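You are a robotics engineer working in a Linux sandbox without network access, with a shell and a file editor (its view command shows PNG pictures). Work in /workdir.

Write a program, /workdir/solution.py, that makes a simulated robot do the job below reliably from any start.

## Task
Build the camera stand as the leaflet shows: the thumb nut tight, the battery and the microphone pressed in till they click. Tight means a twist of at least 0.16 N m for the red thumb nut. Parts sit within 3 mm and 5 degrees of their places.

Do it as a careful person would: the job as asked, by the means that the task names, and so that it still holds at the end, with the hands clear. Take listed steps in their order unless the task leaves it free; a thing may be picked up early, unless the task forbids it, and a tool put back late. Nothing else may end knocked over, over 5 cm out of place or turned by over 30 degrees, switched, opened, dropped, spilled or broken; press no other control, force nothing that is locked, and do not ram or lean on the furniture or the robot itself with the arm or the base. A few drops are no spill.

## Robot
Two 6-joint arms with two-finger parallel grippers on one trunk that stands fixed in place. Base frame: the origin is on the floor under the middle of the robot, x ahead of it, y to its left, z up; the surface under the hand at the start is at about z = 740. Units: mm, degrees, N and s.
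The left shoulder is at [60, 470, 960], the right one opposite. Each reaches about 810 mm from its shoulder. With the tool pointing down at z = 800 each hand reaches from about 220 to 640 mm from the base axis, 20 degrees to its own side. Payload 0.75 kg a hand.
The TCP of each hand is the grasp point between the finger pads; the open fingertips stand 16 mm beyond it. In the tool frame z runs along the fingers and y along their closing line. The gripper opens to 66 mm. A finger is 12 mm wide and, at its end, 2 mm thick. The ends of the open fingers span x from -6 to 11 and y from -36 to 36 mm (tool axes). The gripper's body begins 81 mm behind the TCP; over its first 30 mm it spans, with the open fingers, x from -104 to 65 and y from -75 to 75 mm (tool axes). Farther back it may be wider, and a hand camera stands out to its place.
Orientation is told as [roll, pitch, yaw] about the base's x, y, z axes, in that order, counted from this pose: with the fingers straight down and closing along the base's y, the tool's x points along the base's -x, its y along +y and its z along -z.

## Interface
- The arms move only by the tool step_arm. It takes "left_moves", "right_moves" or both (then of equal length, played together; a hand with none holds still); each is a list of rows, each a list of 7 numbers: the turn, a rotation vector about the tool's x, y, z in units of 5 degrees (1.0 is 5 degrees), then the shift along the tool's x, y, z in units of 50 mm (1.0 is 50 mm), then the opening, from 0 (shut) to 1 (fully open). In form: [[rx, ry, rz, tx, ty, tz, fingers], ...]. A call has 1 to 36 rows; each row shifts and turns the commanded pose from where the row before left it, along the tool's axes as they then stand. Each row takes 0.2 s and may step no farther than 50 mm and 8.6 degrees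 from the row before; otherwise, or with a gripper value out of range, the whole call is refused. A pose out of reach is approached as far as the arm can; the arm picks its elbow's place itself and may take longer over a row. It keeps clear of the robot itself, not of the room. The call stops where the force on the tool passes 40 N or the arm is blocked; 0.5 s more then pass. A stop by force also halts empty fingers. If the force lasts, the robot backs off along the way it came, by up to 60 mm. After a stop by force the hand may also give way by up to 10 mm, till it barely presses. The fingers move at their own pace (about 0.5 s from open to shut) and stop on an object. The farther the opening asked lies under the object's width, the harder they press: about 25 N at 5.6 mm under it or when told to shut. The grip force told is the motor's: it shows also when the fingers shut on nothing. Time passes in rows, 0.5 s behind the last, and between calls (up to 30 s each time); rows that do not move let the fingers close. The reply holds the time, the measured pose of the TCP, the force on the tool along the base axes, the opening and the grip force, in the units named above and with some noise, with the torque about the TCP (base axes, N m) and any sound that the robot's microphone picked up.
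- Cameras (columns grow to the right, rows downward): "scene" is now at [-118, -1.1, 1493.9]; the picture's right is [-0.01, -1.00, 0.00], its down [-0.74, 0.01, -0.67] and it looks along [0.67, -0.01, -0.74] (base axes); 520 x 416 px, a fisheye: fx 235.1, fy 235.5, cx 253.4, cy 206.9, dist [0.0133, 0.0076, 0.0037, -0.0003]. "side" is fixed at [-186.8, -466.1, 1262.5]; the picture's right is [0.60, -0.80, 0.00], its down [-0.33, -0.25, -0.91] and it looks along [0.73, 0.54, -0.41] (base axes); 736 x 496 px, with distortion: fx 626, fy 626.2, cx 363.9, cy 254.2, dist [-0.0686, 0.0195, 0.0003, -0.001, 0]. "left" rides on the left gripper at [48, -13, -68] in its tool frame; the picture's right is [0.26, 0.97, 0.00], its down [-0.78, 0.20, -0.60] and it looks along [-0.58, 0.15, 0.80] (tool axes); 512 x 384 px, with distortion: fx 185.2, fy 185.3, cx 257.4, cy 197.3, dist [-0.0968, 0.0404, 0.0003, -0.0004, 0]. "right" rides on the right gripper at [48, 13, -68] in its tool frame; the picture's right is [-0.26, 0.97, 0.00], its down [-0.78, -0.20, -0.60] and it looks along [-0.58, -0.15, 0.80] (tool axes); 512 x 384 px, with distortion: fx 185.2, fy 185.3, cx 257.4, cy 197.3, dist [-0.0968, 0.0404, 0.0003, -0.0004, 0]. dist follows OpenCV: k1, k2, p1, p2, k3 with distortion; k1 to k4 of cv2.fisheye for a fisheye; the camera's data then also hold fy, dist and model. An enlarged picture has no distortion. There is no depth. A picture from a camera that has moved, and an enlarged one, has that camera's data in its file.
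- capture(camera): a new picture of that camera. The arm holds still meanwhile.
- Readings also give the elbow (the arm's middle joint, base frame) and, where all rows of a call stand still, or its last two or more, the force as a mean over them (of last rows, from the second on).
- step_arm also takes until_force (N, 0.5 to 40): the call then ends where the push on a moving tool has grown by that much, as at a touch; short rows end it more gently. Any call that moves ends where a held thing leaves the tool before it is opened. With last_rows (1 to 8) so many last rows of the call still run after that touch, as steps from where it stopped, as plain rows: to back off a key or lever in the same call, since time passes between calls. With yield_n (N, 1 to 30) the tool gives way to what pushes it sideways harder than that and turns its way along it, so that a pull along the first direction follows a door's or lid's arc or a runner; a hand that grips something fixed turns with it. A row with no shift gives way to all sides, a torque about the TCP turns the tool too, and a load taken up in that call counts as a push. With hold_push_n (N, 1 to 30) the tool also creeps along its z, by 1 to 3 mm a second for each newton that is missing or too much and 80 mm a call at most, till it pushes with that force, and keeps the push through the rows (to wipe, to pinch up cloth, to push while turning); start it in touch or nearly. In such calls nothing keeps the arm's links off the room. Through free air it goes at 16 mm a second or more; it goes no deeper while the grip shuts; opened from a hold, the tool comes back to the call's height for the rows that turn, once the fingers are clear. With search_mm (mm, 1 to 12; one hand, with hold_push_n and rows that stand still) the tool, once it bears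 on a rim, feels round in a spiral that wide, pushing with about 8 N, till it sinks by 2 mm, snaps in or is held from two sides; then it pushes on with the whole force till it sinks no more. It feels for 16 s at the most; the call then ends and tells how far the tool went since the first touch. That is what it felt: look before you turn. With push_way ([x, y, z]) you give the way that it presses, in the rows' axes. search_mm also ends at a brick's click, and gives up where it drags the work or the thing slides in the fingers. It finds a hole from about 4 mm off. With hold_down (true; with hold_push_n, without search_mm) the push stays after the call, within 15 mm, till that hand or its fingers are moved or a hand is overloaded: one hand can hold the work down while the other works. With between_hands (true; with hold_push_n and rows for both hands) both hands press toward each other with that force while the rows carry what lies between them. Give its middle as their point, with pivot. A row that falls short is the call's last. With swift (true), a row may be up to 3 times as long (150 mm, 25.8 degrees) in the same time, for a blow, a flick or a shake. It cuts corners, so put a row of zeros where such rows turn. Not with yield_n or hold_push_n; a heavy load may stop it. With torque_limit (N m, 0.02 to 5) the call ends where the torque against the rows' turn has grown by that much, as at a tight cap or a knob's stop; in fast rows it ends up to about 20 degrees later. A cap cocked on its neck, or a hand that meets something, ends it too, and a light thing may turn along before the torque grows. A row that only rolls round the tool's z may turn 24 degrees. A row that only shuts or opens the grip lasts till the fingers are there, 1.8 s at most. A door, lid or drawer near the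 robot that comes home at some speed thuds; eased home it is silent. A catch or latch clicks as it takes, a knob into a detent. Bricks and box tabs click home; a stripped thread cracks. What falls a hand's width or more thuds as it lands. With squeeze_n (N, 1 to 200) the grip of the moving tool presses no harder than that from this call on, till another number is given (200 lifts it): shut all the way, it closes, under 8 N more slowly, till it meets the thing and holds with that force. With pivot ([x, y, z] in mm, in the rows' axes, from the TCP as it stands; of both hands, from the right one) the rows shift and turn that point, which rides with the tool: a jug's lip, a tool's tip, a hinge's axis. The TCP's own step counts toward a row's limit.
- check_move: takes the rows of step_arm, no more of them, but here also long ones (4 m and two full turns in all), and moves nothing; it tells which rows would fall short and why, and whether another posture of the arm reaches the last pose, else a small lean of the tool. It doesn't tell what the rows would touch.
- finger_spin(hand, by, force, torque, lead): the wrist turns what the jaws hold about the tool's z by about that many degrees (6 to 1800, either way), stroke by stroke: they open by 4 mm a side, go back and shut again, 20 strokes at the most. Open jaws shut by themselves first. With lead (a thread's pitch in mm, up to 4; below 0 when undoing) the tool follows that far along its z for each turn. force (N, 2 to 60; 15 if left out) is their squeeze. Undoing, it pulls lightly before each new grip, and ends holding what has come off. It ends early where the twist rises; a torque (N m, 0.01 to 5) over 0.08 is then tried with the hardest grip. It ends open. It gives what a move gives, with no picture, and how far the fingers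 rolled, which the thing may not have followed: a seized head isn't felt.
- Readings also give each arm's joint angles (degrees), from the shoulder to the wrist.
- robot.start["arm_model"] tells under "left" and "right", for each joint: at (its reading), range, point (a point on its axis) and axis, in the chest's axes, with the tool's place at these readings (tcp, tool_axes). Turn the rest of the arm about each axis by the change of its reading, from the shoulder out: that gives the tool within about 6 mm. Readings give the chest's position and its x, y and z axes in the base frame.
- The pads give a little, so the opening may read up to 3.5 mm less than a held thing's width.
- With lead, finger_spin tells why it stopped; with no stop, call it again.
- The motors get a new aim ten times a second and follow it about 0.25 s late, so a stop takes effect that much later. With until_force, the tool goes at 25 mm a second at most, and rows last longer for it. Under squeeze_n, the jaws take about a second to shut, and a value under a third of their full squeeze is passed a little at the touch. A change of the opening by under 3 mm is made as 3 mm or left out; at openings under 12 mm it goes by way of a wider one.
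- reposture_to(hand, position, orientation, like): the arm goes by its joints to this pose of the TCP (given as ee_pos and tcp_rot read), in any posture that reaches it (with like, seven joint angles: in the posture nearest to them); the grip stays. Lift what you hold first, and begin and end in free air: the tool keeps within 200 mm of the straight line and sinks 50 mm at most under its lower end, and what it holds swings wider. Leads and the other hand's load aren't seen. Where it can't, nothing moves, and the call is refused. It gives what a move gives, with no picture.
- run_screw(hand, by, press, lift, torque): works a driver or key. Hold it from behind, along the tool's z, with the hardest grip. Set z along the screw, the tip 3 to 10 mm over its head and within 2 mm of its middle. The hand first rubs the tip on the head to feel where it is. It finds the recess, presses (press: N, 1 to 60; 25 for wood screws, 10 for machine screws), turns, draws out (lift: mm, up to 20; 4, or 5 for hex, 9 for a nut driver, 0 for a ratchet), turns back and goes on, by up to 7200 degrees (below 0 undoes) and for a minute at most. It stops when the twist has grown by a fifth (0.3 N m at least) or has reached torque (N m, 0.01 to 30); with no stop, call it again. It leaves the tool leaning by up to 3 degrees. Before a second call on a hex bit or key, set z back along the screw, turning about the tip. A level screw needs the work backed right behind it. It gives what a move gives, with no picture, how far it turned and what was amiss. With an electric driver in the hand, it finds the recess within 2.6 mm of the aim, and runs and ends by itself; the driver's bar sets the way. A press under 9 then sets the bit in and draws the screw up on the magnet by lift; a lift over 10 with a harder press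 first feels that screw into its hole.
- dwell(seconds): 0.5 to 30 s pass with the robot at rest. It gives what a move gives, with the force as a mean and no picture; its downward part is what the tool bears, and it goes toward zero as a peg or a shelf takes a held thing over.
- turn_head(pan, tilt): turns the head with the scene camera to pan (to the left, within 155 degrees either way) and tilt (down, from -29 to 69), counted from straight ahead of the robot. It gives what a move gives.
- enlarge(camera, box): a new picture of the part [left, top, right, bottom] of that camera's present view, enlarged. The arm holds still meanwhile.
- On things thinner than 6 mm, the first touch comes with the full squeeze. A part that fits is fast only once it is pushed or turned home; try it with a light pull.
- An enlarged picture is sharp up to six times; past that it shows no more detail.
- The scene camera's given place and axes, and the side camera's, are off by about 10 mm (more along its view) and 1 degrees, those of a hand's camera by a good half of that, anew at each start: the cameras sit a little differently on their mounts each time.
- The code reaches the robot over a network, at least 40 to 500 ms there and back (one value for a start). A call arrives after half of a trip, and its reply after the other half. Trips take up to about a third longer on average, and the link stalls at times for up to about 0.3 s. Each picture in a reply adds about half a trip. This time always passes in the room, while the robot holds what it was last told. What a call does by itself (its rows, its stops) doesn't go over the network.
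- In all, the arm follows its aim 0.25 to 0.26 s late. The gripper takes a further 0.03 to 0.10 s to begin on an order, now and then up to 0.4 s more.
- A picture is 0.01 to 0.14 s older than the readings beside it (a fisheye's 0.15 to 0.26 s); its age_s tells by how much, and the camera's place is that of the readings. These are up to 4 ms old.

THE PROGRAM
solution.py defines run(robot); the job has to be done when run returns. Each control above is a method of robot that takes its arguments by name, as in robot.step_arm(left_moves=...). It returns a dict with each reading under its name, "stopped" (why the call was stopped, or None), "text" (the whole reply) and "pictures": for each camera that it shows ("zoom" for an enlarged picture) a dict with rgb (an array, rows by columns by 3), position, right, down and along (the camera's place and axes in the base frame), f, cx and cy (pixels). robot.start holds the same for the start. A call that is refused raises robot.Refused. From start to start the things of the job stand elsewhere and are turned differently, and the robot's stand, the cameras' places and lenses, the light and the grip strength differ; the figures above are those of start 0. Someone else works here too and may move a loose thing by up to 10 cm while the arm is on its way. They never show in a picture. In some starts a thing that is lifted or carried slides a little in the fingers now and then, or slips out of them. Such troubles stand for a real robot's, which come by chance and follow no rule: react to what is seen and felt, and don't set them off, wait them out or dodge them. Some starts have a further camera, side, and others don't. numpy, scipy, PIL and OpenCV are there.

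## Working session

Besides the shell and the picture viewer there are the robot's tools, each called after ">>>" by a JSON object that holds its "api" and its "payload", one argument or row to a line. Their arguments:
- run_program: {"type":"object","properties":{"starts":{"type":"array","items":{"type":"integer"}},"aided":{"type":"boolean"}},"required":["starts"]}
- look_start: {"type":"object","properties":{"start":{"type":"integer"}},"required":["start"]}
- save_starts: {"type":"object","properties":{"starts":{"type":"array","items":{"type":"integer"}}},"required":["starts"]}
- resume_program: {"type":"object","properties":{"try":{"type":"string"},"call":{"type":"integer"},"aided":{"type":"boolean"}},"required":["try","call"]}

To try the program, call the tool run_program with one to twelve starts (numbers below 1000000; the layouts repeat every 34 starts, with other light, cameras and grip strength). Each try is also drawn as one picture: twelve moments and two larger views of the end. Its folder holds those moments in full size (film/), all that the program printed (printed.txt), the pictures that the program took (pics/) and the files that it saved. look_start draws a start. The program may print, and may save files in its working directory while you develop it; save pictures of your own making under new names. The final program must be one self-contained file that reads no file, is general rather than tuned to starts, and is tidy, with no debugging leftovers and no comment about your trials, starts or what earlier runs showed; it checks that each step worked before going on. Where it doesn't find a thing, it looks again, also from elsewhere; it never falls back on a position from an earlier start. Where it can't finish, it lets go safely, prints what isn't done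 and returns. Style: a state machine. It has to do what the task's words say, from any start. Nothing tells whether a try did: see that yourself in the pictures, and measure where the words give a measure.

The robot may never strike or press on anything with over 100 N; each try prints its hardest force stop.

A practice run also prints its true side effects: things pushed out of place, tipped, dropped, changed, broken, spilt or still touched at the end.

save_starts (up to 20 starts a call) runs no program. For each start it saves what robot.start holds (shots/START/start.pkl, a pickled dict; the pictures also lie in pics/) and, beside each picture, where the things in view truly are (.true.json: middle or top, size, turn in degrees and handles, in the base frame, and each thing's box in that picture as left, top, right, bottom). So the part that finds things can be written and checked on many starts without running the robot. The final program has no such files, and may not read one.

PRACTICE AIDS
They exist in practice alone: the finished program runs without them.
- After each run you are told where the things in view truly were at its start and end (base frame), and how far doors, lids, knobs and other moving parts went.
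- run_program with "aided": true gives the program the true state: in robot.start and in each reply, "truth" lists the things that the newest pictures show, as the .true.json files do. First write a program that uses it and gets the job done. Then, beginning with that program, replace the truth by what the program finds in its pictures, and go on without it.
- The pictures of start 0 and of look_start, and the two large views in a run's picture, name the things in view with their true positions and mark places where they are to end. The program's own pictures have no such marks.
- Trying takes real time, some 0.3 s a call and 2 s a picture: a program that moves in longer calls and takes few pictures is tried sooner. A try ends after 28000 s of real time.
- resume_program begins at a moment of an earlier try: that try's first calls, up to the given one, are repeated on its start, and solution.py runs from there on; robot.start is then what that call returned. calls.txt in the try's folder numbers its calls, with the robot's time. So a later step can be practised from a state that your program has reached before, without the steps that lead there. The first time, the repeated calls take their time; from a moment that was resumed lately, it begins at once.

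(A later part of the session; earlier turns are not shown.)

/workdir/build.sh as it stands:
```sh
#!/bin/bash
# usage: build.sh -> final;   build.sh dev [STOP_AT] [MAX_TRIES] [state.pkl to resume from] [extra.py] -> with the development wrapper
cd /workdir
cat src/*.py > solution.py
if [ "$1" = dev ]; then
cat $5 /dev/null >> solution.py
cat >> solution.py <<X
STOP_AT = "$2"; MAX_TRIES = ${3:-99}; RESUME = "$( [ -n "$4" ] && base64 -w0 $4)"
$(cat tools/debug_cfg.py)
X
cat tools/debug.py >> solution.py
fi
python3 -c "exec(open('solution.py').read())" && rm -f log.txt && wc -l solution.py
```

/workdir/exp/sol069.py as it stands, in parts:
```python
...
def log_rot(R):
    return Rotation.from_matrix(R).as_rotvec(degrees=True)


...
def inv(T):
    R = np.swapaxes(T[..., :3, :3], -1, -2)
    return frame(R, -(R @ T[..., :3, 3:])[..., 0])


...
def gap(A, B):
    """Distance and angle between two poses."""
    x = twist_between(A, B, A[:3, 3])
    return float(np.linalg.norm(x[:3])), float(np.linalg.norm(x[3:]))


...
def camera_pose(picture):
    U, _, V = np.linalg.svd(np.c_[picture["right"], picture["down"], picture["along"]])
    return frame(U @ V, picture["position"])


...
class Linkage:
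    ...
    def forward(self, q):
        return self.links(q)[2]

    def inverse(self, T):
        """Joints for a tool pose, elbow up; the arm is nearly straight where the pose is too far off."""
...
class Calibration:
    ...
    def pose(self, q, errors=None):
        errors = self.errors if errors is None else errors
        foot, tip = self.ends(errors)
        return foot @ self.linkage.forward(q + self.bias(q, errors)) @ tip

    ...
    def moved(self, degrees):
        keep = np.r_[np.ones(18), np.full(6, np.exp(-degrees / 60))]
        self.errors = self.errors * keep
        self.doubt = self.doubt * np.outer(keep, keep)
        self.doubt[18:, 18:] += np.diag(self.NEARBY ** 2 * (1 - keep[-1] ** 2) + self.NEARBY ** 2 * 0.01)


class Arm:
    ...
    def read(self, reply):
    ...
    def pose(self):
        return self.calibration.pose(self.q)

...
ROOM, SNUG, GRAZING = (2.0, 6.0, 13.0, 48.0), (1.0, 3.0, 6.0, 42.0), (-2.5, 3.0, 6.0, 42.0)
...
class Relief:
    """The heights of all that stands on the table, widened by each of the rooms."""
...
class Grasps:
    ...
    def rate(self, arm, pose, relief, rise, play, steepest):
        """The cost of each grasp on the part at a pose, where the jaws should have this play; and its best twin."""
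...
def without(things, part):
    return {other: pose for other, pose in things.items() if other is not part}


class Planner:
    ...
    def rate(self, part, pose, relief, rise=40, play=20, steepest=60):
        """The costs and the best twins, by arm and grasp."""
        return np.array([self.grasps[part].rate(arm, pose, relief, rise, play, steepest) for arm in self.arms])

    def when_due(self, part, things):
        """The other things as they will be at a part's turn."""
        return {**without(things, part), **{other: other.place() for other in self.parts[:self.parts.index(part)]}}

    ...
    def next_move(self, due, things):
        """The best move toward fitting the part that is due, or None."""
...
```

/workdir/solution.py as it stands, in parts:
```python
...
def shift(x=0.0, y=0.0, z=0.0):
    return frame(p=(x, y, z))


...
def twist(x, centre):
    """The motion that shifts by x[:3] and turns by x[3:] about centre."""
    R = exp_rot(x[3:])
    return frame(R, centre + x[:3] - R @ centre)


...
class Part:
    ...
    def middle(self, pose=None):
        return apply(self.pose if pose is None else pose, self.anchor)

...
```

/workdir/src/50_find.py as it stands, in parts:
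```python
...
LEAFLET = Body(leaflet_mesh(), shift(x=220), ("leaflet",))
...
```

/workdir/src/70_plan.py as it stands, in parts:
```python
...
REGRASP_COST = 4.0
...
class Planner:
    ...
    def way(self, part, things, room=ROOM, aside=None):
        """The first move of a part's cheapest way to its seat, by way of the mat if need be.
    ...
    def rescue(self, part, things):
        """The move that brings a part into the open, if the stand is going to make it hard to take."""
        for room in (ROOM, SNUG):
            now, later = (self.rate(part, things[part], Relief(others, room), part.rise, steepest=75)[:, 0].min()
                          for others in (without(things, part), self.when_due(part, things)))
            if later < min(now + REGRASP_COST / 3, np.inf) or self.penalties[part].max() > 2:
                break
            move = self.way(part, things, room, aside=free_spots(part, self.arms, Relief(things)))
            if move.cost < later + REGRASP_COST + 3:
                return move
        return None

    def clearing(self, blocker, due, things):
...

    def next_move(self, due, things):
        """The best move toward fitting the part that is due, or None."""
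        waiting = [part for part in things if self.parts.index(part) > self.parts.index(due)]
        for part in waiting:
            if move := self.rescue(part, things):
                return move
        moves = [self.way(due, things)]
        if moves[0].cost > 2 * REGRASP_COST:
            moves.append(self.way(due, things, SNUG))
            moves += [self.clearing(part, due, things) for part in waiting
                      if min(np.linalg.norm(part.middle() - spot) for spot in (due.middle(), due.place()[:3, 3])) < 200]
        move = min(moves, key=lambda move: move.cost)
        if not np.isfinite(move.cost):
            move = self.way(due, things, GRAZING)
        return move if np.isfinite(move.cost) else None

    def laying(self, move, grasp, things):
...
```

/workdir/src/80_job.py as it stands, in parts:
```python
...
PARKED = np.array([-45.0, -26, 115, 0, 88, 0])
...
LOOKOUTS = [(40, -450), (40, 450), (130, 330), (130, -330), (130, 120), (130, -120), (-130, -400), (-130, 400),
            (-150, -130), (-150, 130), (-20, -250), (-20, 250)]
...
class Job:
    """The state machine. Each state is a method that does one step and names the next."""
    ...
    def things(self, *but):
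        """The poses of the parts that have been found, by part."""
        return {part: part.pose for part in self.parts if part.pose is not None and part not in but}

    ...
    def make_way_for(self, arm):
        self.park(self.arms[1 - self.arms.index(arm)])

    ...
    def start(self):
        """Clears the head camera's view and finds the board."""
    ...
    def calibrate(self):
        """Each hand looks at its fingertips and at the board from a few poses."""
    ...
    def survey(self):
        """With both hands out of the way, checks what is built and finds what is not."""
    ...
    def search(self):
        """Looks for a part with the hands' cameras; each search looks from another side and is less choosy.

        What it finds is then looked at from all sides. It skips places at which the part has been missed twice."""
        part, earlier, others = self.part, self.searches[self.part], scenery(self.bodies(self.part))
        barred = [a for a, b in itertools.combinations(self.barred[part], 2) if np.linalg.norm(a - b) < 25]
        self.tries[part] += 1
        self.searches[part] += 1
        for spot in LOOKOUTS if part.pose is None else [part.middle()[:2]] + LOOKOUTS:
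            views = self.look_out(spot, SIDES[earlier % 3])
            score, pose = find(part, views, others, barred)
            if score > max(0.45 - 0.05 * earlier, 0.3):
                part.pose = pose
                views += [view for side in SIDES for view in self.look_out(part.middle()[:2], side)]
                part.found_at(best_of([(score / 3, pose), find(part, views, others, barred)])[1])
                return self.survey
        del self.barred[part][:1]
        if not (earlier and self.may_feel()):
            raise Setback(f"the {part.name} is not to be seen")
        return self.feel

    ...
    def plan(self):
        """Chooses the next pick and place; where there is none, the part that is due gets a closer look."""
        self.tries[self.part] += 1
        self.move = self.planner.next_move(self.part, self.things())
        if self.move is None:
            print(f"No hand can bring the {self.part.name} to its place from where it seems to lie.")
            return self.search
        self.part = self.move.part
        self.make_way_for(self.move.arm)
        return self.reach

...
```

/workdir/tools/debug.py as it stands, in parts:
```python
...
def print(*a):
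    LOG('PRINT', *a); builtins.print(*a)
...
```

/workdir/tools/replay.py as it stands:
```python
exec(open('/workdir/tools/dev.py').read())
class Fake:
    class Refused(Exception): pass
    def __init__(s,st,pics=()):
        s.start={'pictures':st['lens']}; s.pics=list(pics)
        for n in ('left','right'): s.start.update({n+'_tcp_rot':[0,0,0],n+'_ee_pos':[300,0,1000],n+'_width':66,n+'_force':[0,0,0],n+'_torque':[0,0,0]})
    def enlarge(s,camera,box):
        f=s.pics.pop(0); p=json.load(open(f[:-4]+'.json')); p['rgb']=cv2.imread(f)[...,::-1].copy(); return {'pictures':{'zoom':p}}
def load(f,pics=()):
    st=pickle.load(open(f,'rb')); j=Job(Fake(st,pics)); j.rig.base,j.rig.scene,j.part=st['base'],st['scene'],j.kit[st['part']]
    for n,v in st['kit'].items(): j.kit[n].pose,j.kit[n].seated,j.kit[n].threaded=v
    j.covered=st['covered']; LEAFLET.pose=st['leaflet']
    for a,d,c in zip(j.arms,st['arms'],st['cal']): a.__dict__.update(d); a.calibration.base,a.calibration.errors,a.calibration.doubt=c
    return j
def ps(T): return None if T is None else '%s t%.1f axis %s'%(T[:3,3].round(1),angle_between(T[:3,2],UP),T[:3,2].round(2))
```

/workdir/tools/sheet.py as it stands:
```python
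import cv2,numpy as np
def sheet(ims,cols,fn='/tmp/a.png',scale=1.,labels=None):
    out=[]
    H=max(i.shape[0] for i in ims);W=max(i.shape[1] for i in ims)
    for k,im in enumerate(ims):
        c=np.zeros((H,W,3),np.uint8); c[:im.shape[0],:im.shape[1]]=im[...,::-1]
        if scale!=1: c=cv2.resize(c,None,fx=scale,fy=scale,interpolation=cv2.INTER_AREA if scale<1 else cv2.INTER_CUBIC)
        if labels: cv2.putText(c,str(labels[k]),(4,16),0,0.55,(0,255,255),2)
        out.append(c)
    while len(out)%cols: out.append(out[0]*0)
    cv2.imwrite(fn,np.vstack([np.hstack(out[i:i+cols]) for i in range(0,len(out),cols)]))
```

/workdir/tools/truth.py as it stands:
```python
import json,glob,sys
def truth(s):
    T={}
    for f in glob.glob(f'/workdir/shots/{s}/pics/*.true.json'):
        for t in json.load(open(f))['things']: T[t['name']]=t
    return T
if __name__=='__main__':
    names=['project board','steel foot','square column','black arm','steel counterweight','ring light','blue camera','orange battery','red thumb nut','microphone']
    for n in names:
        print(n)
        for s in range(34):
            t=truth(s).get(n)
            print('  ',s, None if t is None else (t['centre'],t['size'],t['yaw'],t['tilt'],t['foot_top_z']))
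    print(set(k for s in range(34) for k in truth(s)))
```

```bash
cd /workdir && sed -n 200,377p src/60_arm.py; ls runs/069_start4035/pics | grep -E '^0[0-4][0-9]_' | grep png | tr '\n' ' '; sed -n 1,28p runs/069_start4035/calls.txt | tr '\n' ';'; grep -n -A22 'def find_leaflet' src/*.py
```

```text
        for k in range(0, len(rows), 36):
            reply = self.rig.call("step_arm", **{self.name + "_moves": rows[k:k + 36]}, **options)
            if reply["stopped"] or "out of reach" in reply["text"]:
                self.lose_aim()
                raise Setback(f"the {self.name} arm was stopped: {reply['stopped'] or 'out of reach'}")

    def lose_aim(self):
        self.rest = self.at_ease(self.q)
        self.aim, self.aim_known = self.linkage.forward(self.rest), False

    def regain_aim(self):
        """Makes the commanded pose known again; needs free air."""
        if not self.aim_known:
            angles = Rotation.from_matrix(self.aim[:3, :3] @ np.diag([-1.0, 1, -1])).as_euler("xyz", degrees=True)
            self.rig.call("reposture_to", hand=self.name, position=self.aim[:3, 3].tolist(),
                          orientation=angles.tolist(), like=np.insert(self.q, 2, 0).tolist())
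            self.aim_known = True

    def follow(self, path, speed=25.0):
        """Moves along joint positions, gently at both ends, by at most about speed mm a row."""
        path = np.vstack([self.q, path])
        places = self.linkage.forward(path)[:, :3, 3]
        steps = np.maximum(np.linalg.norm(np.diff(places, axis=0), axis=1), 4 * np.abs(np.diff(path, axis=0)).max(1))
        along = np.r_[0, np.cumsum(steps + 1e-6)]
        t = np.linspace(0, 1, int(1.5 * along[-1] / speed) + 3)
        path = np.array([np.interp(along[-1] * t * t * (3 - 2 * t), along, joint) for joint in path.T]).T
        way, ways = np.zeros(6), []
        for change in np.diff(path, axis=0):
            way = np.clip(way + change / 0.05, -1, 1)
            ways.append(way)
        path, ways = np.r_[path[1:], path[[-1, -1, -1]]], np.r_[ways, [way, 0 * way, 0 * way]]
        self.command(self.at_ease(path) + ways * self.drag(path))

    def line(self, goal, speed=12.0):
        """Moves the tool straight to a pose."""
        start = self.pose
        distance, angle = gap(start, goal)
        count = int(max(distance / 8, angle / 3)) + 1
        path = self.joints(np.array([blend(start, goal, (k + 1) / count) for k in range(count)]))
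        if np.abs(np.diff(np.vstack([self.q, path]), axis=0)).max() > 45 or path[:, 1].max() > 70.5:
            raise Setback(f"the {self.name} arm cannot go straight on")
        self.follow(path, speed)

    def short_of(self, start, goal):
        """The farthest pose on the straight way from start to goal that does not stretch the arm."""
        poses = np.array([blend(start, goal, share) for share in np.linspace(0, 1, 14)])
        elbow = self.joints(poses)[:, 2]
        return poses[np.argmin(np.r_[elbow[1:] >= min(JOINT_RANGE[0, 2] - 1, elbow[0]), False])]

    def error(self, goal, point):
        return twist_between(self.pose, goal, apply(self.pose, point))

    def correction(self, error, point):
        """The joint step that best makes up for an error; it spares the coarse joints where it can."""
        J, wanted, steps = self.jacobian(point) / TOLERANCE[:, None], error / TOLERANCE, []
        for coarse in itertools.product((0, 1), repeat=3):
            step = np.linalg.lstsq(J * np.r_[coarse, 1, 1, 1], wanted, rcond=1e-3)[0] * np.r_[coarse, 1, 1, 1]
            steps.append((np.sum((wanted - J @ step) ** 2) + np.sum((J[:, :3] * STEP_SCATTER * coarse) ** 2), step))
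        return min(steps, key=lambda entry: entry[0])[1]

    def nudge(self, step):
        """Turns the joints by a small step: their aim overshoots by their friction and comes back."""
        rest = self.rest + step
        self.command([rest + np.clip(step / 0.05, -1, 1) * self.drag(self.q)] * 2 + [rest] * 2)

    def settle(self, goal, point=PINCH, slack=1.0):
        """Nudges the joints till a point of the tool, in free air, stands as it would at a nearby pose."""
        lag = np.zeros(3)
        for _ in range(8):
            error = self.error(goal, point)
            if np.all(np.abs(error) < slack * TOLERANCE * [1, 1, 1.5, 1.3, 1.3, 1.3]):
                break
            step = self.correction(error * min(0.8, 4 / np.linalg.norm(error[:3])), point)
            lag += (self.jacobian(point) @ step - error)[:3]
            self.nudge(step)
            lag += self.error(goal, point)[:3]
            if np.linalg.norm(lag) > 6:
                self.ease()
                return
        self.trim = np.clip(self.trim + self.rest - self.at_ease(self.q), -1, 1)

    def move(self, goal, point=PINCH, slack=1.0):
        """Takes a point of the tool to where it is at a pose; a light touch ends the move early."""
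        if np.any(np.abs(self.error(goal, point)) > 3):
            self.line(goal)
        x, y, z = self.error(goal, point)[:3]
        if np.hypot(x, y) > 8 or not -8 < z < 15:
            raise Setback(f"something is in the way of the {self.name} hand")
        self.settle(goal, point, slack)

    def downward(self, point):
        """The joint step that lowers a point of the tool by a millimetre, and the lead that it takes."""
        step = np.linalg.lstsq(self.jacobian(point), [0, 0, -1, 0, 0, 0], rcond=1e-3)[0]
        return step, np.clip(step / 0.03, -1, 1) * self.drag(self.q)

    def steer(self, error, point):
        """The step of the wrist's joints that makes up for a sideways error."""
        weights = np.array([1, 1, 0, 0.5, 0.5, 1]) / TOLERANCE
        J = self.jacobian(point)[:, 3:] * weights[:, None]
        return np.r_[0, 0, 0, np.linalg.lstsq(J, error * weights, rcond=1e-3)[0]]

    def lower(self, goal, point, touch, way=UP):
        """Lowers a point of the tool till it is held up, or is below where it is at the goal; gives its height.

        Down to the height of the first touch it is steered toward the line that leads from the goal along way."""
        aim, height, lag = self.rest, -self.error(goal, point)[:3] @ way, 0.0
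        while lag < 6 and height > -3:
            down, lead = self.downward(point)
            pace = 1.5 if abs(height - touch) < 5 else 2.5
            aim = aim + pace * down
            if height > touch + 0.7:
                aim += 0.6 * self.steer(self.error(shift(*height * way) @ goal, point), point)
            self.command([aim + lead] * 2)
            height, before = -self.error(goal, point)[:3] @ way, height
            lag = max(0.0, lag + pace - 0.2 - (before - height))
        return height

    def ease(self):
        self.command([self.at_ease(self.q)] * 2)

    def grip(self, opening, **options):
        self.opening = float(np.clip(opening, 0, FULL_OPENING))
        self.command([self.rest] * 4, **options)


class Rig:
    """The robot: passes the readings of each call on to the arms, and takes the pictures."""

    def __init__(self, robot):
        self.robot, self.lens, self.clicked = robot, robot.start["pictures"], False
        self.arms = [Arm(self, "left"), Arm(self, "right")]
        self.base, self.scene = np.eye(4), None

    def call(self, control, **arguments):
        try:
            reply = getattr(self.robot, control)(**arguments)
        except self.robot.Refused as refusal:
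            raise Setback(f"{control} was refused: {refusal}") from refusal
        for arm in self.arms:
            arm.read(reply)
        heard = [line for line in reply["text"].splitlines() if line.startswith("heard")]
        self.clicked |= any(word in line for line in heard for word in ("snap", "click"))
        return reply

    def face_table(self):
        self.call("turn_head", pan=0, tilt=45)
        self.scene = self.robot.capture(camera="scene")["pictures"]["scene"]

    def enlarged(self, camera, uv=None):
        """An undistorted picture of what lies at these pixels, or of all that the camera sees."""
        size = np.array(self.lens[camera]["rgb"].shape[1::-1])
        low, high = np.zeros(2), size
        if uv is not None:
            shape = size / size[0] if camera != "scene" else np.ones(2)
            half = shape * np.clip((np.ptp(uv, axis=0) / shape).max(), size[0] / 6, size[1]) / 2
            middle = np.clip((uv.min(0) + uv.max(0)) / 2, half, size - half)
            low, high = middle - half, middle + half
        return self.robot.enlarge(camera=camera, box=[int(a) for a in (*low, *high)])["pictures"]["zoom"]

    def scene_view(self, points):
        """The head camera's view of these points of the world."""
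        local = apply(inv(self.base @ camera_pose(self.scene)), points)
        off_axis = np.arctan2(np.linalg.norm(local[:, :2], axis=1), local[:, 2])
        uv = unit(local[:, :2]) * off_axis[:, None] * self.scene["f"] + [self.scene["cx"], self.scene["cy"]]
        picture = self.enlarged("scene", uv)
        return View(picture, self.base @ camera_pose(picture), ("scene",))

    def hand_view(self, arm, points=None):
        """A hand camera's view of these points of the tool's frame; its pose is in that frame, too."""
        uv = None
        if points is not None:
            lens = self.lens[arm.name]
            local = apply(inv(arm.mount_error @ arm.camera), points)
            uv = local[:, :2] / np.maximum(local[:, 2:], 20) * lens["f"] + [lens["cx"], lens["cy"]]
        picture = self.enlarged(arm.name, uv)
        return View(picture, arm.mount_error @ inv(arm.told) @ camera_pose(picture), ("hand",))


000_left.png 000_right.png 000_scene.png 000_side.png 008_scene.png 009_zoom.png 010_zoom.png 011_zoom.png 012_zoom.png 013_zoom.png 016_zoom.png 017_zoom.png 019_zoom.png 020_zoom.png 023_zoom.png 024_zoom.png 031_zoom.png 032_zoom.png 035_zoom.png 036_zoom.png 039_zoom.png 040_zoom.png 044_zoom.png 045_zoom.png 046_zoom.png 047_zoom.png 049_zoom.png 1 4.5 s reposture_to;2 7.5 s step_arm;3 8.4 s reposture_to;4 14.3 s step_arm;5 15.6 s turn_head;6 15.8 s capture;7 16.0 s enlarge;8 16.5 s enlarge;9 16.8 s enlarge;10 17.0 s enlarge;11 18.0 s enlarge;12 27.4 s step_arm;13 27.5 s enlarge;14 27.7 s enlarge;15 31.8 s step_arm;16 32.0 s enlarge;17 32.2 s enlarge;18 38.7 s step_arm;19 38.9 s enlarge;20 39.1 s enlarge;21 49.2 s step_arm;22 50.9 s step_arm;23 59.0 s step_arm;24 60.6 s step_arm;25 60.8 s enlarge;26 61.0 s enlarge;27 65.3 s step_arm;28 65.4 s enlarge;src/50_find.py:30:def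 find_leaflet(view):
src/50_find.py-31-    """Measures where behind the board the leaflet stands; tells whether the view shows it."""
src/50_find.py-32-    view.nodes, start, results = (), LEAFLET.pose, []
src/50_find.py-33-    for x, y, yaw in itertools.product((-25, 0, 25), (-40, 0, 40), (-7, 0, 7)):
src/50_find.py-34-        LEAFLET.pose = start @ frame(rot_z(yaw), (x, y, 0))
src/50_find.py-35-        fit = Fit([view], [LEAFLET], {"leaflet": spread((10, 14, 0.5), (0.1, 0.5, 2.5))}, LEAFLET.pose[:3, 3])
src/50_find.py-36-        results.append((np.mean(fit.solve("leaflet").matched()), LEAFLET.pose))
src/50_find.py-37-    score, pose = best_of(results)
src/50_find.py-38-    LEAFLET.pose = pose if score > POSSIBLE else start
src/50_find.py-39-    return score > POSSIBLE
src/50_find.py-40-
src/50_find.py-41-
src/50_find.py-42-def off_limits(points):
src/50_find.py-43-    """Whether these points lie off the table, or where the head camera sees the leaflet's drawings of the parts."""
src/50_find.py-44-    x, y, z = np.moveaxis(apply(inv(LEAFLET.pose), points), -1, 0)
src/50_find.py-45-    return (points[..., 0] < -222) | (x + np.maximum(z - 30, 0) > -8) & (np.abs(y) < 225)
src/50_find.py-46-
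src/50_find.py-47-
src/50_find.py-48-def likelihood(part, pose):
src/50_find.py-49-    """Less than 1 for a pose that the part would hardly keep, or that reaches into the board's fittings."""
src/50_find.py-50-    if off_limits(part.middle(pose)):
src/50_find.py-51-        return 0.3
src/50_find.py-52-    points = apply(pose, part.skin)
```

```bash
cd /workdir && cat > /tmp/r4.py <<'E'
exec(open('/workdir/tools/replay.py').read())
d='runs/069_start4035/pics/'
old=load('runs/070_start4035/s/0040_plan_batt.pkl'); L070=LEAFLET.pose.copy()
st=pickle.load(open('runs/070_start4035/s/0040_plan_batt.pkl','rb'))
exec(open('/workdir/tools/dev.py').read())
files=sorted(f for f in glob.glob(d+'0[0-5][0-9]_zoom.png'))
j=Job(Fake(st,files))
for a,o in zip(j.arms,old.arms):
    a.camera=o.camera; a.regain_aim=lambda:None; a.follow=lambda *x,**k:None
sc=json.load(open(d+'008_scene.json'))
j.rig.face_table=lambda: setattr(j.rig,'scene',sc)
def travel(arm,goal,relief):
    if goal is PARKED: q=PARKED; T=arm.linkage.forward(q)
    else:
        p=json.load(open(j.rig.robot.pics[0][:-4]+'.json')); T=camera_pose(p)@inv(arm.camera); q=arm.linkage.inverse(T); arm.width=44
    arm.calibration.moved(np.abs(q-arm.q).max()); arm.q,arm.told=q,T; arm.parked=False
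j.travel=travel
for a in j.arms: a.q=PARKED
j.start(); print('leaflet',LEAFLET.pose[:3,3],log_rot(LEAFLET.pose[:3,:3]),' 070:',L070[:3,3],log_rot(L070[:3,:3]))
j.calibrate()
for a,o in zip(j.arms,old.arms): print(a.calibration.errors[:18],'\n',o.calibration.errors[:18]); print(gap(a.calibration.base,o.calibration.base))
poses=pickle.load(open('/tmp/poses069.pkl','rb'))
for p in j.parts: p.pose=poses[p.name]
mic=j.kit['microphone'];P=j.planner; th=j.things()
for room in (ROOM,SNUG,GRAZING):
    print([P.rate(mic, th[mic], Relief(others, room), mic.rise, steepest=75)[:, 0].min() for others in (without(th, mic), P.when_due(mic, th))])
pickle.dump((LEAFLET.pose,[(a.calibration.base,a.calibration.errors) for a in j.arms]),open('/tmp/cal069.pkl','wb'))
E
(time python3 /tmp/r4.py) 2>&1 | tail -22
```

```text
leaflet [209.7  -27.35   1.14] [-0.14  0.17 -6.1 ]  070: [210.56 -27.28   0.93] [-0.14  0.31 -6.22]
[ 0.39 -0.44  0.38 -0.01  1.79 -1.93  0.    0.17 -0.07  0.    0.06  0.   -5.6   3.2   6.45 -0.24 -0.33 -0.25] 
 [ 0.37 -0.43  0.36  0.03  1.83 -1.88  0.    0.17 -0.07  0.    0.04  0.   -5.49  2.86  6.59 -0.2  -0.35 -0.23]
(0.4755000795586454, 0.024510664434632835)
[-0.33 -0.75  0.48  2.48  1.5  -0.3   0.    0.32 -0.13 -0.   -0.42  0.   -9.09 -5.05  6.93  0.24 -0.48 -0.21] 
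 [-0.31 -0.76  0.51  2.52  1.53 -0.52  0.    0.32 -0.14 -0.01 -0.4   0.   -9.17 -5.61  7.27  0.27 -0.48 -0.2 ]
(0.4755000795586454, 0.024510664434632835)
[np.float64(3.9891190764599793), np.float64(inf)]
[np.float64(3.494434388194062), np.float64(inf)]
[np.float64(2.9460962480190913), np.float64(inf)]

real	0m14.360s
user	0m18.703s
sys	0m0.559s
```

```bash
cd /workdir && sed -i '/^poses=pickle/,$d' /tmp/r4.py && cat >> /tmp/r4.py <<'E'
print(j.rig.robot.pics)
print(j.survey(), j.part.name)
for p in j.parts: print(p.name, ps(p.pose))
mic=j.kit['microphone'];P=j.planner; th=j.things()
pickle.dump((LEAFLET.pose,[(a.calibration.base,a.calibration.errors) for a in j.arms],{p.name:p.pose for p in j.parts}),open('/tmp/cal069.pkl','wb'))
if mic in th:
  for room in (ROOM,SNUG,GRAZING):
    print([P.rate(mic, th[mic], Relief(others, room), mic.rise, steepest=75)[:, 0].min() for others in (without(th, mic), P.when_due(mic, th))])
m=P.next_move(j.part,th); print(m.part.name,m.arm.name,m.cost,m.final)
E
(time python3 /tmp/r4.py) 2>&1 | tail -22
```

```text
[-0.33 -0.75  0.48  2.48  1.5  -0.3   0.    0.32 -0.13 -0.   -0.42  0.   -9.09 -5.05  6.93  0.24 -0.48 -0.21] 
 [-0.31 -0.76  0.51  2.52  1.53 -0.52  0.    0.32 -0.14 -0.01 -0.4   0.   -9.17 -5.61  7.27  0.27 -0.48 -0.2 ]
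(0.4755000795586454, 0.024510664434632835)
['runs/069_start4035/pics/044_zoom.png', 'runs/069_start4035/pics/045_zoom.png', 'runs/069_start4035/pics/046_zoom.png', 'runs/069_start4035/pics/047_zoom.png', 'runs/069_start4035/pics/049_zoom.png', 'runs/069_start4035/pics/051_zoom.png', 'runs/069_start4035/pics/057_zoom.png', 'runs/069_start4035/pics/058_zoom.png']
<bound method Job.plan of <__main__.Job object at 0x7f4338bd7770>> battery
foot [0. 0. 0.] t0.0 axis [0. 0. 1.]
battery [200.  331.7   0.5] t1.1 axis [-0.02 -0.01  1.  ]
column [ 75. 362.   9.] t0.0 axis [0. 0. 1.]
arm [-83.6 510.2   3.8] t2.6 axis [-0.01  0.04  1.  ]
thumb nut [ -28.6 -425.7    0. ] t0.1 axis [ 0. -0.  1.]
counterweight [  43.8 -467.1    1.8] t6.4 axis [0.1  0.04 0.99]
ring light [ 178.4 -346.     6.1] t5.2 axis [0.09 0.   1.  ]
camera [-130.8 -308.2    9.1] t0.9 axis [0.01 0.01 1.  ]
microphone [131.2 -70.3  17.9] t85.8 axis [-0.58  0.81  0.07]
[np.float64(inf), np.float64(inf)]
[np.float64(inf), np.float64(inf)]
[np.float64(inf), np.float64(inf)]
battery left 4.6457751804546605 True

real	0m58.154s
user	1m3.512s
sys	0m0.848s
```

View /workdir/runs/069_start4035/film.png

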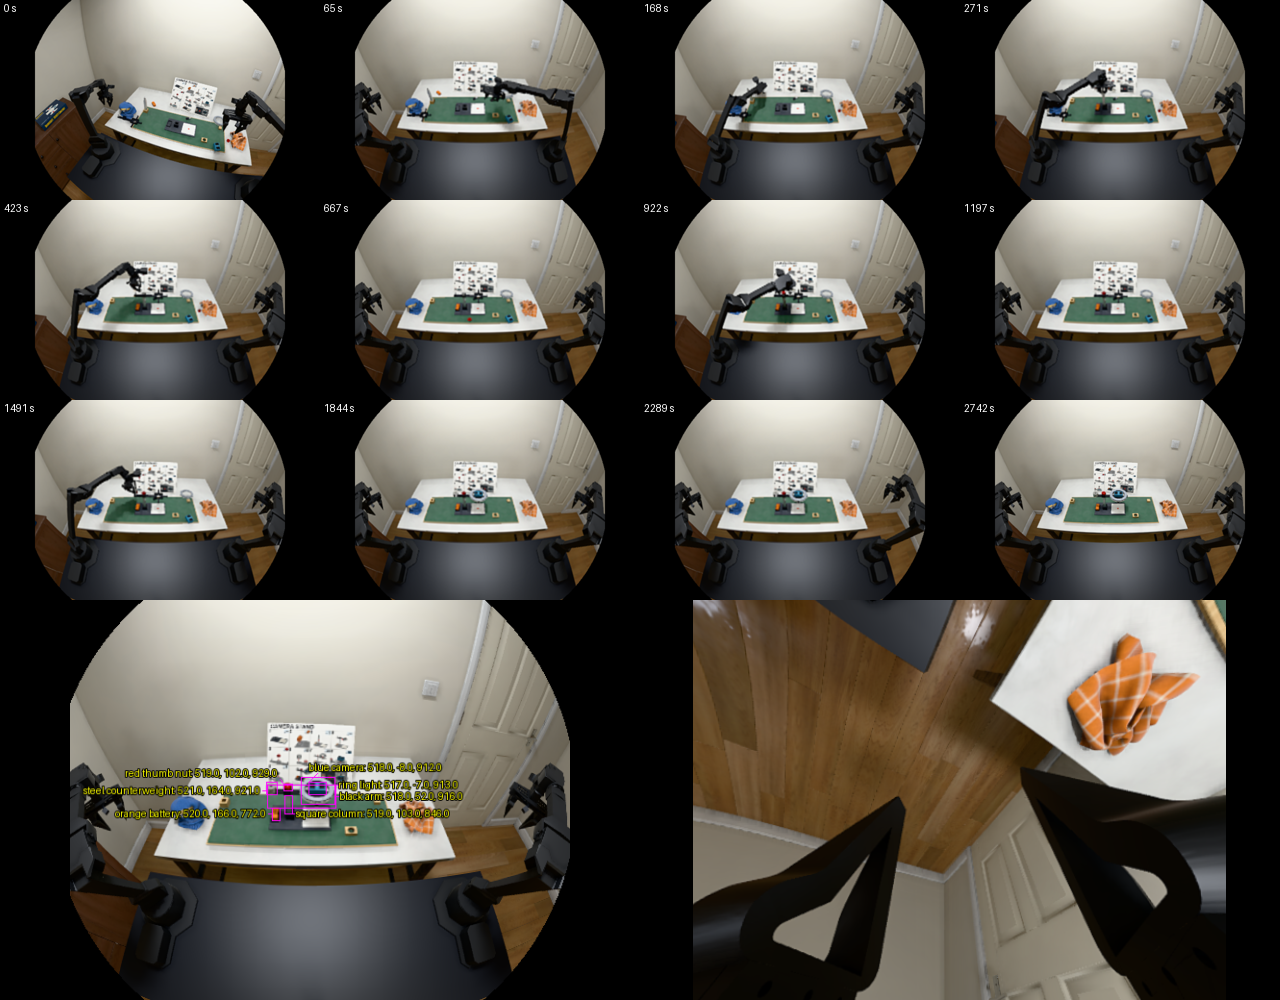

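```bash
cd /workdir && python3 - <<'E'
import re
def sub(f,a,b):
    s=open(f).read(); assert s.count(a)==1,(f,a,s.count(a)); open(f,'w').write(s.replace(a,b))
f='src/70_plan.py'
sub(f,'''        """The move that brings a part into the open, if the stand is going to make it hard to take."""
        for room in (ROOM, SNUG):
''','''        """The move that brings a part into the open, if the stand is going to make it hard to take.

        Its cost is infinite if no hand can take the part, now or then."""
        for room in (ROOM, SNUG, GRAZING):
''')
sub(f,'''            if later < min(now + REGRASP_COST / 3, np.inf) or self.penalties[part].max() > 2:
                break
''','''            if later < (np.inf if room == GRAZING else now + REGRASP_COST / 3) or self.penalties[part].max() > 2:
                return None
''')
sub(f,'''            if move.cost < later + REGRASP_COST + 3:
                return move
        return None
''','''            if move.cost < later + REGRASP_COST + 3:
                break
        return move
''')
sub(f,'''    def next_move(self, due, things):
        """The best move toward fitting the part that is due, or None."""
''','''    def next_move(self, due, things, searches):
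        """The best move toward fitting the part that is due; an infinite cost asks for a closer look at its part."""
''')
sub(f,'''            if move := self.rescue(part, things):
                return move
''','''            move = self.rescue(part, things)
            if move and (np.isfinite(move.cost) or searches[part] < 2):
                return move
''')
sub(f,'''        if not np.isfinite(move.cost):
            move = self.way(due, things, GRAZING)
        return move if np.isfinite(move.cost) else None
''','''        return move if np.isfinite(move.cost) else self.way(due, things, GRAZING)
''')
f='src/80_job.py'
sub(f,'''        """Chooses the next pick and place; where there is none, the part that is due gets a closer look."""
        self.tries[self.part] += 1
        self.move = self.planner.next_move(self.part, self.things())
        if self.move is None:
            print(f"No hand can bring the {self.part.name} to its place from where it seems to lie.")
            return self.search
        self.part = self.move.part
        self.make_way_for(self.move.arm)
''','''        """Chooses the next pick and place; a part for which there is none gets a closer look."""
        self.tries[self.part] += 1
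        move = self.planner.next_move(self.part, self.things(), self.searches)
        self.part = move.part
        if not np.isfinite(move.cost):
            print(f"No hand can bring the {self.part.name} to its place from where it seems to lie.")
            return self.search
        self.move = move
        self.make_way_for(move.arm)
''')
E
grep -n 'next_move\|rescue' tools/debug.py tools/debug_cfg.py; cat tools/debug.py | head -120; cat tools/debug_cfg.py; grep -n 'FAINT,\|POSSIBLE,' src/*.py | head -3; grep -n -A8 'def found_at\|def left_its_place' src/30_parts.py
```

```text
# ================= development wrapper (not part of the final program)
import time, pickle, traceback, os, builtins
np.set_printoptions(precision=2, suppress=True, linewidth=200)
_L = open('log.txt', 'w'); _J = {}; _N = [0]; _T0 = time.time()
def LOG(*a):
    j = _J.get('j'); t = _J.get('t', 0)
    builtins.print('%6.1f %4.0f' % (t, time.time() - _T0), *a, file=_L, flush=True)
def print(*a):
    LOG('PRINT', *a); builtins.print(*a)
def _overlay(v, bodies):
    im = (255 * (v.rgb / 255.) ** 0.7).astype(np.uint8)
    e = cv2.morphologyEx(v.hidden, cv2.MORPH_GRADIENT, np.ones((2, 2), np.uint8)); im[e > 0] = (0, 255, 255)
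    for b in bodies:
        o = Outline(v, b, bodies, np.zeros(3), 5000)
        for u in o.uv: im[int(round(u[1])), int(round(u[0]))] = (255, 0, 255) if b.fitted else (255, 255, 0)
    return im
def _sheet(views, bodies, tag):
    ims = [_overlay(v, bodies) for v in views]; H = max(i.shape[0] for i in ims)
    im = np.hstack([np.pad(i, ((0, H - i.shape[0]), (0, 0), (0, 0))) for i in ims])
    _N[0] += 1; os.makedirs('o', exist_ok=True); cv2.imwrite('o/%03d_%s.jpg' % (_N[0], tag), im[..., ::-1], [1, 92]); return _N[0]
def _name(b):
    for p in _J['j'].kit.values():
        if p.mesh is b.mesh: return p.name[:4]
    return 'brd' if b is BOARD else '?'
def _pose(T): return '%s t%.1f y%.0f' % (T[:3, 3].round(1), angle_between(T[:3, 2], UP), np.degrees(np.arctan2(T[1, 0], T[0, 0])))
_solve = Fit.solve
def solve(self, *s):
    r = _solve(self, *s)
    if 'hand' in self.slots:
        n = _sheet(self.views, self.bodies, 'fit')
        LOG('  fit#%d' % n, ' '.join('%s%s' % (getattr(k, 'name', k)[:5], self.x[v].round(1)) for k, v in self.slots.items() if np.abs(self.x[v]).max() > .15),
            ' '.join('%s %.2f/%.2f' % (_name(b), *self.matched(b)) for b in self.bodies if self.matched(b)[0]))
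    return r
Fit.solve = solve
_weigh = weigh; _IN = [0]
def weigh(part, pose, views, others, *a, **k):
    r = _weigh(part, pose, views, others, *a, **k)
    if not _IN[0]:
        n = _sheet(views, [Body(part.mesh, r[1])] + others, 'weigh') if views[0].nodes == ('hand',) else 0
        LOG('  weigh#%d' % n, part.name, '%.2f' % r[0], _pose(r[1]), 'moved %.1f %.1f' % gap(pose, part.nearest_twin(r[1], pose)))
    return r
_find = find
def find(part, views, others, *a, **k):
    _IN[0] = 1; r = _find(part, views, others, *a, **k); _IN[0] = 0
    LOG('  find', part.name, '%.2f' % r[0], None if r[1] is None else _pose(r[1])); return r
_call = Rig.call
def call(self, control, **k):
    r = _call(self, control, **k)
    extra = [l for l in r['text'].split('\n') if not l.startswith(('left_', 'right_', 'time_s', 'chest', 'head', 'stops so far')) and 'joints allow' not in l]
    if extra or r['stopped']: LOG('    !', control, r['stopped'] or extra)
    for a in self.arms:
        if np.linalg.norm(a.force) > 24: LOG('    force', a.name[0], a.force, 'tips at', apply(a.pose, (3.5, 0, 16)).round(1))
    _J['n'] = _J.get('n', 0) + 1; _J['t'] = r['time_s']
    return r
Rig.call = call
_follow = Arm.follow
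def follow(self, path, *a, **k):
    _follow(self, path, *a, **k); e = self.rest - self.at_ease(self.q) + self.trim
    if np.abs(e).max() > DRIFT: LOG('  drift', self.name[0], e.round(1), 'q', self.q.round(), 'range', np.min(path, 0).round(), np.max(path, 0).round())
Arm.follow = follow
_mv = Arm.move
def move(self, goal, point=PINCH, slack=1.0):
    q0 = self.q
    try: return _mv(self, goal, point, slack)
    except Setback:
        LOG('  MOVE FAILED', self.name[0], 'error', self.error(goal, point).round(1), 'from', q0.round(1), 'q', self.q.round(1), 'goal q', self.joints(goal).round(1), 'rest', self.rest.round(1), 'trim', self.trim.round(1), 'F', self.force); raise
Arm.move = move
_cmd = Arm.command
def command(self, aims, **k):
    try: return _cmd(self, aims, **k)
    except Setback:
        LOG('  COMMAND STOPPED', self.name[0], 'q', self.q.round(1), 'F', self.force, 'aims', np.array(aims)[::4].round().tolist()); raise
Arm.command = command
_settle = Arm.settle
def settle(self, goal, point=PINCH, slack=1.0):
    n = _J.get('n', 0); e0 = self.error(goal, point); _settle(self, goal, point, slack)
    if slack < 2 or _J['n'] - n > 4: LOG('  settle', self.name[0], 'from', e0.round(1), 'to', self.error(goal, point).round(1), 'calls', _J['n'] - n)
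Arm.settle = settle
def _trace(name):
    f = getattr(Job, name)
    def g(self, *a, **k):
        arm = self.move.arm; c = arm.command; rows = []
        target = a[0] if a and np.shape(a[0]) == (4, 4) else self.move.target
        def command(*b, **kk):
            c(*b, **kk)
            if self.grip is not None:
                D = inv(target) @ arm.pose @ self.grip; rows.append((target[:3, :3] @ D[:3, 3], target[:3, :3] @ log_rot(D[:3, :3]), arm.force, arm.torque, arm.width))
        arm.command = command
        try: return f(self, *a, **k)
        finally:
            del arm.command
            if rows:
                LOG('    ' + name, 'z', ' '.join('%.1f' % r[0][2] for r in rows), '| Fz', ' '.join('%.0f' % r[2][2] for r in rows[-9:]))
                r = rows[-1]; LOG('      end', r[0].round(1), r[1].round(1), 'F', r[2], 'M', r[3], 'w', r[4])
    setattr(Job, name, g)
for _n in TRACE: _trace(_n)
_look = Job.look_at_held
def look_at_held(self, *a, **k):
    r = _look(self, *a, **k); p = self.part; held = self.move.arm.pose @ self.grip
    LOG('  held: off', twist_between(r, held, r[:3, 3]).round(1), 'target moved', twist_between(self.move.target, r, r[:3, 3]).round(1), 'grip', twist_between(inv(self.move.grasp), self.grip, PINCH).round(1), 'w', self.move.arm.width); return r
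Job.look_at_held = look_at_held
_las = Job.look_at_seat
def look_at_seat(self, arm, *a):
    r = _las(self, arm, *a); LOG('  at seat: off', twist_between(np.eye(4), r, np.array(self.part.anchor)).round(1), 'to turn %.0f' % self.to_turn); return r
Job.look_at_seat = look_at_seat
_stroke = Job.stroke; _RAW = []
def stroke(self, grasp, *a, **k):
    arm = self.move.arm; c = arm.command; rows = []; begin = self.part.pose; t0 = self.to_turn; _J['stroke'] = _J.get('stroke', 0) + 1
    def command(*b, **kk):
        c(*b, **kk); _RAW.append(dict(n=_J['stroke'], to_turn=self.to_turn, F=arm.force, M=arm.torque, q=arm.q, rest=arm.rest, pose=arm.pose, told=arm.told, grasp=grasp, begin=begin, side=arm.side, w=arm.width))
        D = inv(begin) @ arm.pose @ inv(grasp); rows.append((-np.degrees(np.arctan2(D[1, 0], D[0, 0])) % 360, arm.torque[2], *(begin[:3, :3] @ D[:3, 3])))
    arm.command = command
    try: return _stroke(self, grasp, *a, **k)
    finally:
        del arm.command; R = np.array(rows).reshape(-1, 5); pickle.dump(_RAW, open('raw.pkl', 'wb'))
        if len(R): LOG('    stroke %.0f>%.0f' % (t0, self.to_turn), 'xyz', R[:, 2:].min(0).round(1), R[:, 2:].max(0).round(1), 'w', arm.width, 'Mz', ' '.join('%.0f' % (100 * r[1]) for r in R[-24:]), 'at', R[-5:, 0].round(1) if R[-1, 1] > .25 else '')
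Job.stroke = stroke
class _Stop(Exception): pass
TRACE = ('lower', 'wiggle', 'push_home')
STATES = ('start', 'calibrate', 'survey', 'search', 'feel', 'plan', 'reach', 'grasp', 'carry', 'lay', 'fit', 'sink', 'press', 'start_thread', 'take_nut', 'screw', 'release', 'recover')
DRIFT = 1.5
src/50_find.py:8:SURE, LIKELY, POSSIBLE, FAINT = 0.55, 0.4, 0.2, 0.15
src/80_job.py:167:        enough = np.clip(0.3 + 0.05 * (len(self.barred[part]) - self.searches[part]), POSSIBLE, LIKELY)
134:    def found_at(self, pose, felt=False):
135-        """Notes that the part has been seen, or felt, lying loose at a new pose."""
136-        self.pose, self.ink, self.threaded, self.seated = pose, np.zeros(4), False, False
137-        self.sightings, self.felt = self.sightings + [self.middle()], felt
138-
139:    def left_its_place(self):
140-        self.pose, self.felt = None, False
141-
142-    def chain(self):
143-        """The parts that carry this one in the stand, from the foot up, and itself."""
144-        return (self.base.chain() if self.base else ()) + (self,)
145-
146-    def place(self):
147-        """Its pose in the finished stand."""
```

```bash
cd /workdir && python3 - <<'E'
def sub(f,a,b):
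    s=open(f).read(); assert s.count(a)==1,(f,a,s.count(a)); open(f,'w').write(s.replace(a,b))
f='src/80_job.py'
sub(f,'''        self.tries[part] += 1
        self.searches[part] += 1
        for spot in LOOKOUTS if part.pose is None else [part.middle()[:2]] + LOOKOUTS:
''','''        supposed = [] if part.pose is None else [part.middle()]
        self.tries[part] += 1
        self.searches[part] += 1
        for spot in [middle[:2] for middle in supposed] + LOOKOUTS:
''')
sub(f,'''                part.pose = pose
                views += ''','''                part.pose = pose
                self.barred[part] += [middle for middle in supposed if np.linalg.norm(part.middle() - middle) > 60]
                views += ''')
E
sed -n 120,200p tools/debug.py
cat > exp/skew.py <<'E'
_plan0 = Job.plan; _ONCE = []
def plan(self):
    mic = self.kit["microphone"]
    if not _ONCE and mic.pose is not None:
        _ONCE.append(1); mic.pose = shift(2, 2, -3) @ twist(np.r_[0, 0, 0, 0, 0, 13.0], mic.middle()) @ mic.pose
    return _plan0(self)
Job.plan = plan
E
./build.sh dev column 99 "" exp/skew.py; tail -5 solution.py | cut -c1-200
```

```text
class _Stop(Exception): pass
def _save(j, name):
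    if name in ('plan', 'fit', 'screw', 'press', 'search', 'feel', 'take_nut', 'start_thread'):
        os.makedirs('s', exist_ok=True)
        st = dict(covered=j.covered, sightings={n: p.sightings for n, p in j.kit.items()}, leaflet=LEAFLET.pose, state=name, part=j.part.name, to_turn=j.to_turn, kit={n: (p.pose, p.seated, p.threaded) for n, p in j.kit.items()}, grip=j.grip, base=j.rig.base, scene={k: v for k, v in j.rig.scene.items() if k != 'rgb'},
                  move=j.move and (j.arms.index(j.move.arm), j.move.grasp, j.move.width, j.move.target, j.move.final, j.move.room), origin=j.move and j.move.origin, lens={n: {**p, 'rgb': p['rgb'][:, :, :0]} for n, p in j.rig.lens.items()},
                  arms=[{k: v for k, v in a.__dict__.items() if k not in ('rig', 'linkage', 'calibration', 'command')} for a in j.arms], cal=[(a.calibration.base, a.calibration.errors, a.calibration.doubt) for a in j.arms])
        pickle.dump(st, open('s/%04d_%s_%s.pkl' % (_J['all'], name, j.part.name[:4]), 'wb'))
class _Count:
    def __init__(self, robot): self.r = robot; _J['all'] = 0
    def __getattr__(self, n):
        v = getattr(self.r, n)
        if n in ('start', 'Refused'): return v
        def g(*a, **k): _J['all'] += 1; return v(*a, **k)
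        return g
def _resume(robot):
    import base64
    st = pickle.loads(base64.b64decode(RESUME))
    robot.r.start = dict(robot.r.start); robot.r.start['pictures'] = st['lens']
    j = _J['j'] = Job(robot); j.rig.base, j.rig.scene, j.grip, j.part = st['base'], st['scene'], st['grip'], j.kit[st['part']]
    for n, v in st['kit'].items(): j.kit[n].pose, j.kit[n].seated, j.kit[n].threaded = (*v, False)[:3]
    for p in j.parts:
        if p.seated: p.pose = p.place()
    j.covered = st['covered']
    for n, v in st['sightings'].items(): j.kit[n].sightings = v
    LEAFLET.pose = st.get('leaflet', LEAFLET.pose); j.to_turn = st.get('to_turn', 2160 - st.get('turned', 0.0))
    for a, d, c in zip(j.arms, st['arms'], st['cal']): a.__dict__.update(d); a.calibration.base, a.calibration.errors, a.calibration.doubt = c
    if st['move']: j.move = Move(j.part, j.arms[st['move'][0]], *(tuple(st['move'][1:]) + (ROOM,))[:5])
    if st['move']: j.move.origin = st.get('origin')
    j.start = getattr(j, st['state']); return j
def _state(name):
    f = getattr(Job, name)
    def g(self):
        if name == STOP_AT or name == 'plan' and (STOP_AT == self.part.name or self.tries[self.part] >= MAX_TRIES): raise _Stop()
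        _save(self, name); LOG('==', name, self.part.name if self.part else '', 'call', _J.get('n')); r = f(self)
        if name in ('plan', 'take_nut') and self.move:
            m = self.move; A, B = self.part.pose @ m.grasp, m.target @ m.grasp
            LOG('  move', m.part.name, m.arm.name, 'cost %.1f' % m.cost, 'snug' * (m.room == SNUG), 'w', m.width, 'final' if m.final else 'RELAY ' + _pose(m.target), 'tilts %.0f %.0f' % (angle_between(A[:3, 2], -UP), angle_between(B[:3, 2], -UP)), m.arm.joints(A).round(), m.arm.joints(B).round())
        if name == 'grasp': LOG('  width', self.move.arm.width)
        if name == 'calibrate':
            for a in self.arms: LOG('  mount', twist_between(np.eye(4), a.mount_error, a.camera[:3, 3]), 'errors', a.calibration.errors.round(1))
        return r
    setattr(Job, name, g)
for _n in STATES: _state(_n)
_ch = Job.check_hold
def check_hold(self):
    if not self.holding(): LOG('  width', self.move.arm.width)
    _ch(self)
Job.check_hold = check_hold
_lu = read_label
def read_label(part, views, others):
    pose = part.pose; _lu(part, views, others); LOG('  ink', part.ink, 'turned %.0f' % gap(pose, part.pose)[1])
_po = print_on
def print_on(pose, views, others):
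    r = _po(pose, views, others)
    if r: LOG('    print %.2f z%.1f' % (r, pose[2, 2]), [round(float(_po(pose, [v], others)), 2) for v in views], [int(angle_between(pose[:3, 2], v.pose[:3, 3] - pose[:3, 3])) for v in views])
    return r
_fl = find_leaflet
def find_leaflet(view):
    _IN[0] = 1; r = _fl(view); _IN[0] = 0; LOG('  leaflet#%d' % _sheet([view], [LEAFLET], 'leaf'), r, _pose(LEAFLET.pose)); return r
_tch = Hunch.touched
def touched(self, tool, hit):
    _tch(self, tool, hit); g = self.sample(2000); p = self.places[g]; m = complex(np.median(p.real), np.median(p.imag))
    LOG('    touch', apply(tool, SHUT_TIPS).round(1), 'HIT' * int(hit), 'best', np.round(m), '%.2f' % np.mean(abs(p - m) < 6.5))
_lh = Calibration.learn_height
def learn_height(self, q, point, height):
    a = apply(self.pose(q), point); _lh(self, q, point, height); d = apply(self.pose(q), point) - a
    if np.abs(d).max() > 1: LOG('    touch levelled by', d.round(1))
Calibration.learn_height = learn_height
Hunch.touched = touched
_tv = Job.table_views
def table_views(self, *a):
    v = _tv(self, *a); _J['views'] = v; return v
Job.table_views = table_views
_sv = Job.survey
def survey(self):
    r = _sv(self); LOG('  survey#%d' % _sheet(_J['views'], list(self.bodies().values()), 'survey')); return r
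Job.survey = survey
def run(robot):
    robot = _Count(robot); j = _J['j'] = _resume(robot) if RESUME else Job(robot)
    try: j.run()
2800 solution.py
    try: j.run()
    except _Stop: pass
    except Exception: LOG(traceback.format_exc()); builtins.print(traceback.format_exc()[-700:])
    LOG('END', {p.name: _pose(p.pose) for p in j.kit.values() if p.pose is not None}, 'base', inv(j.rig.base)[:3, 3])
    builtins.print('seated', [p.name[:4] for p in j.kit.values() if p.seated], 'tries', list(j.tries.values()), 'real %.0f' % (time.time() - _T0))
```

```bash
cd /workdir && ./build.sh dev fit 99 "" exp/skew.py
```

```text
2800 solution.py
```

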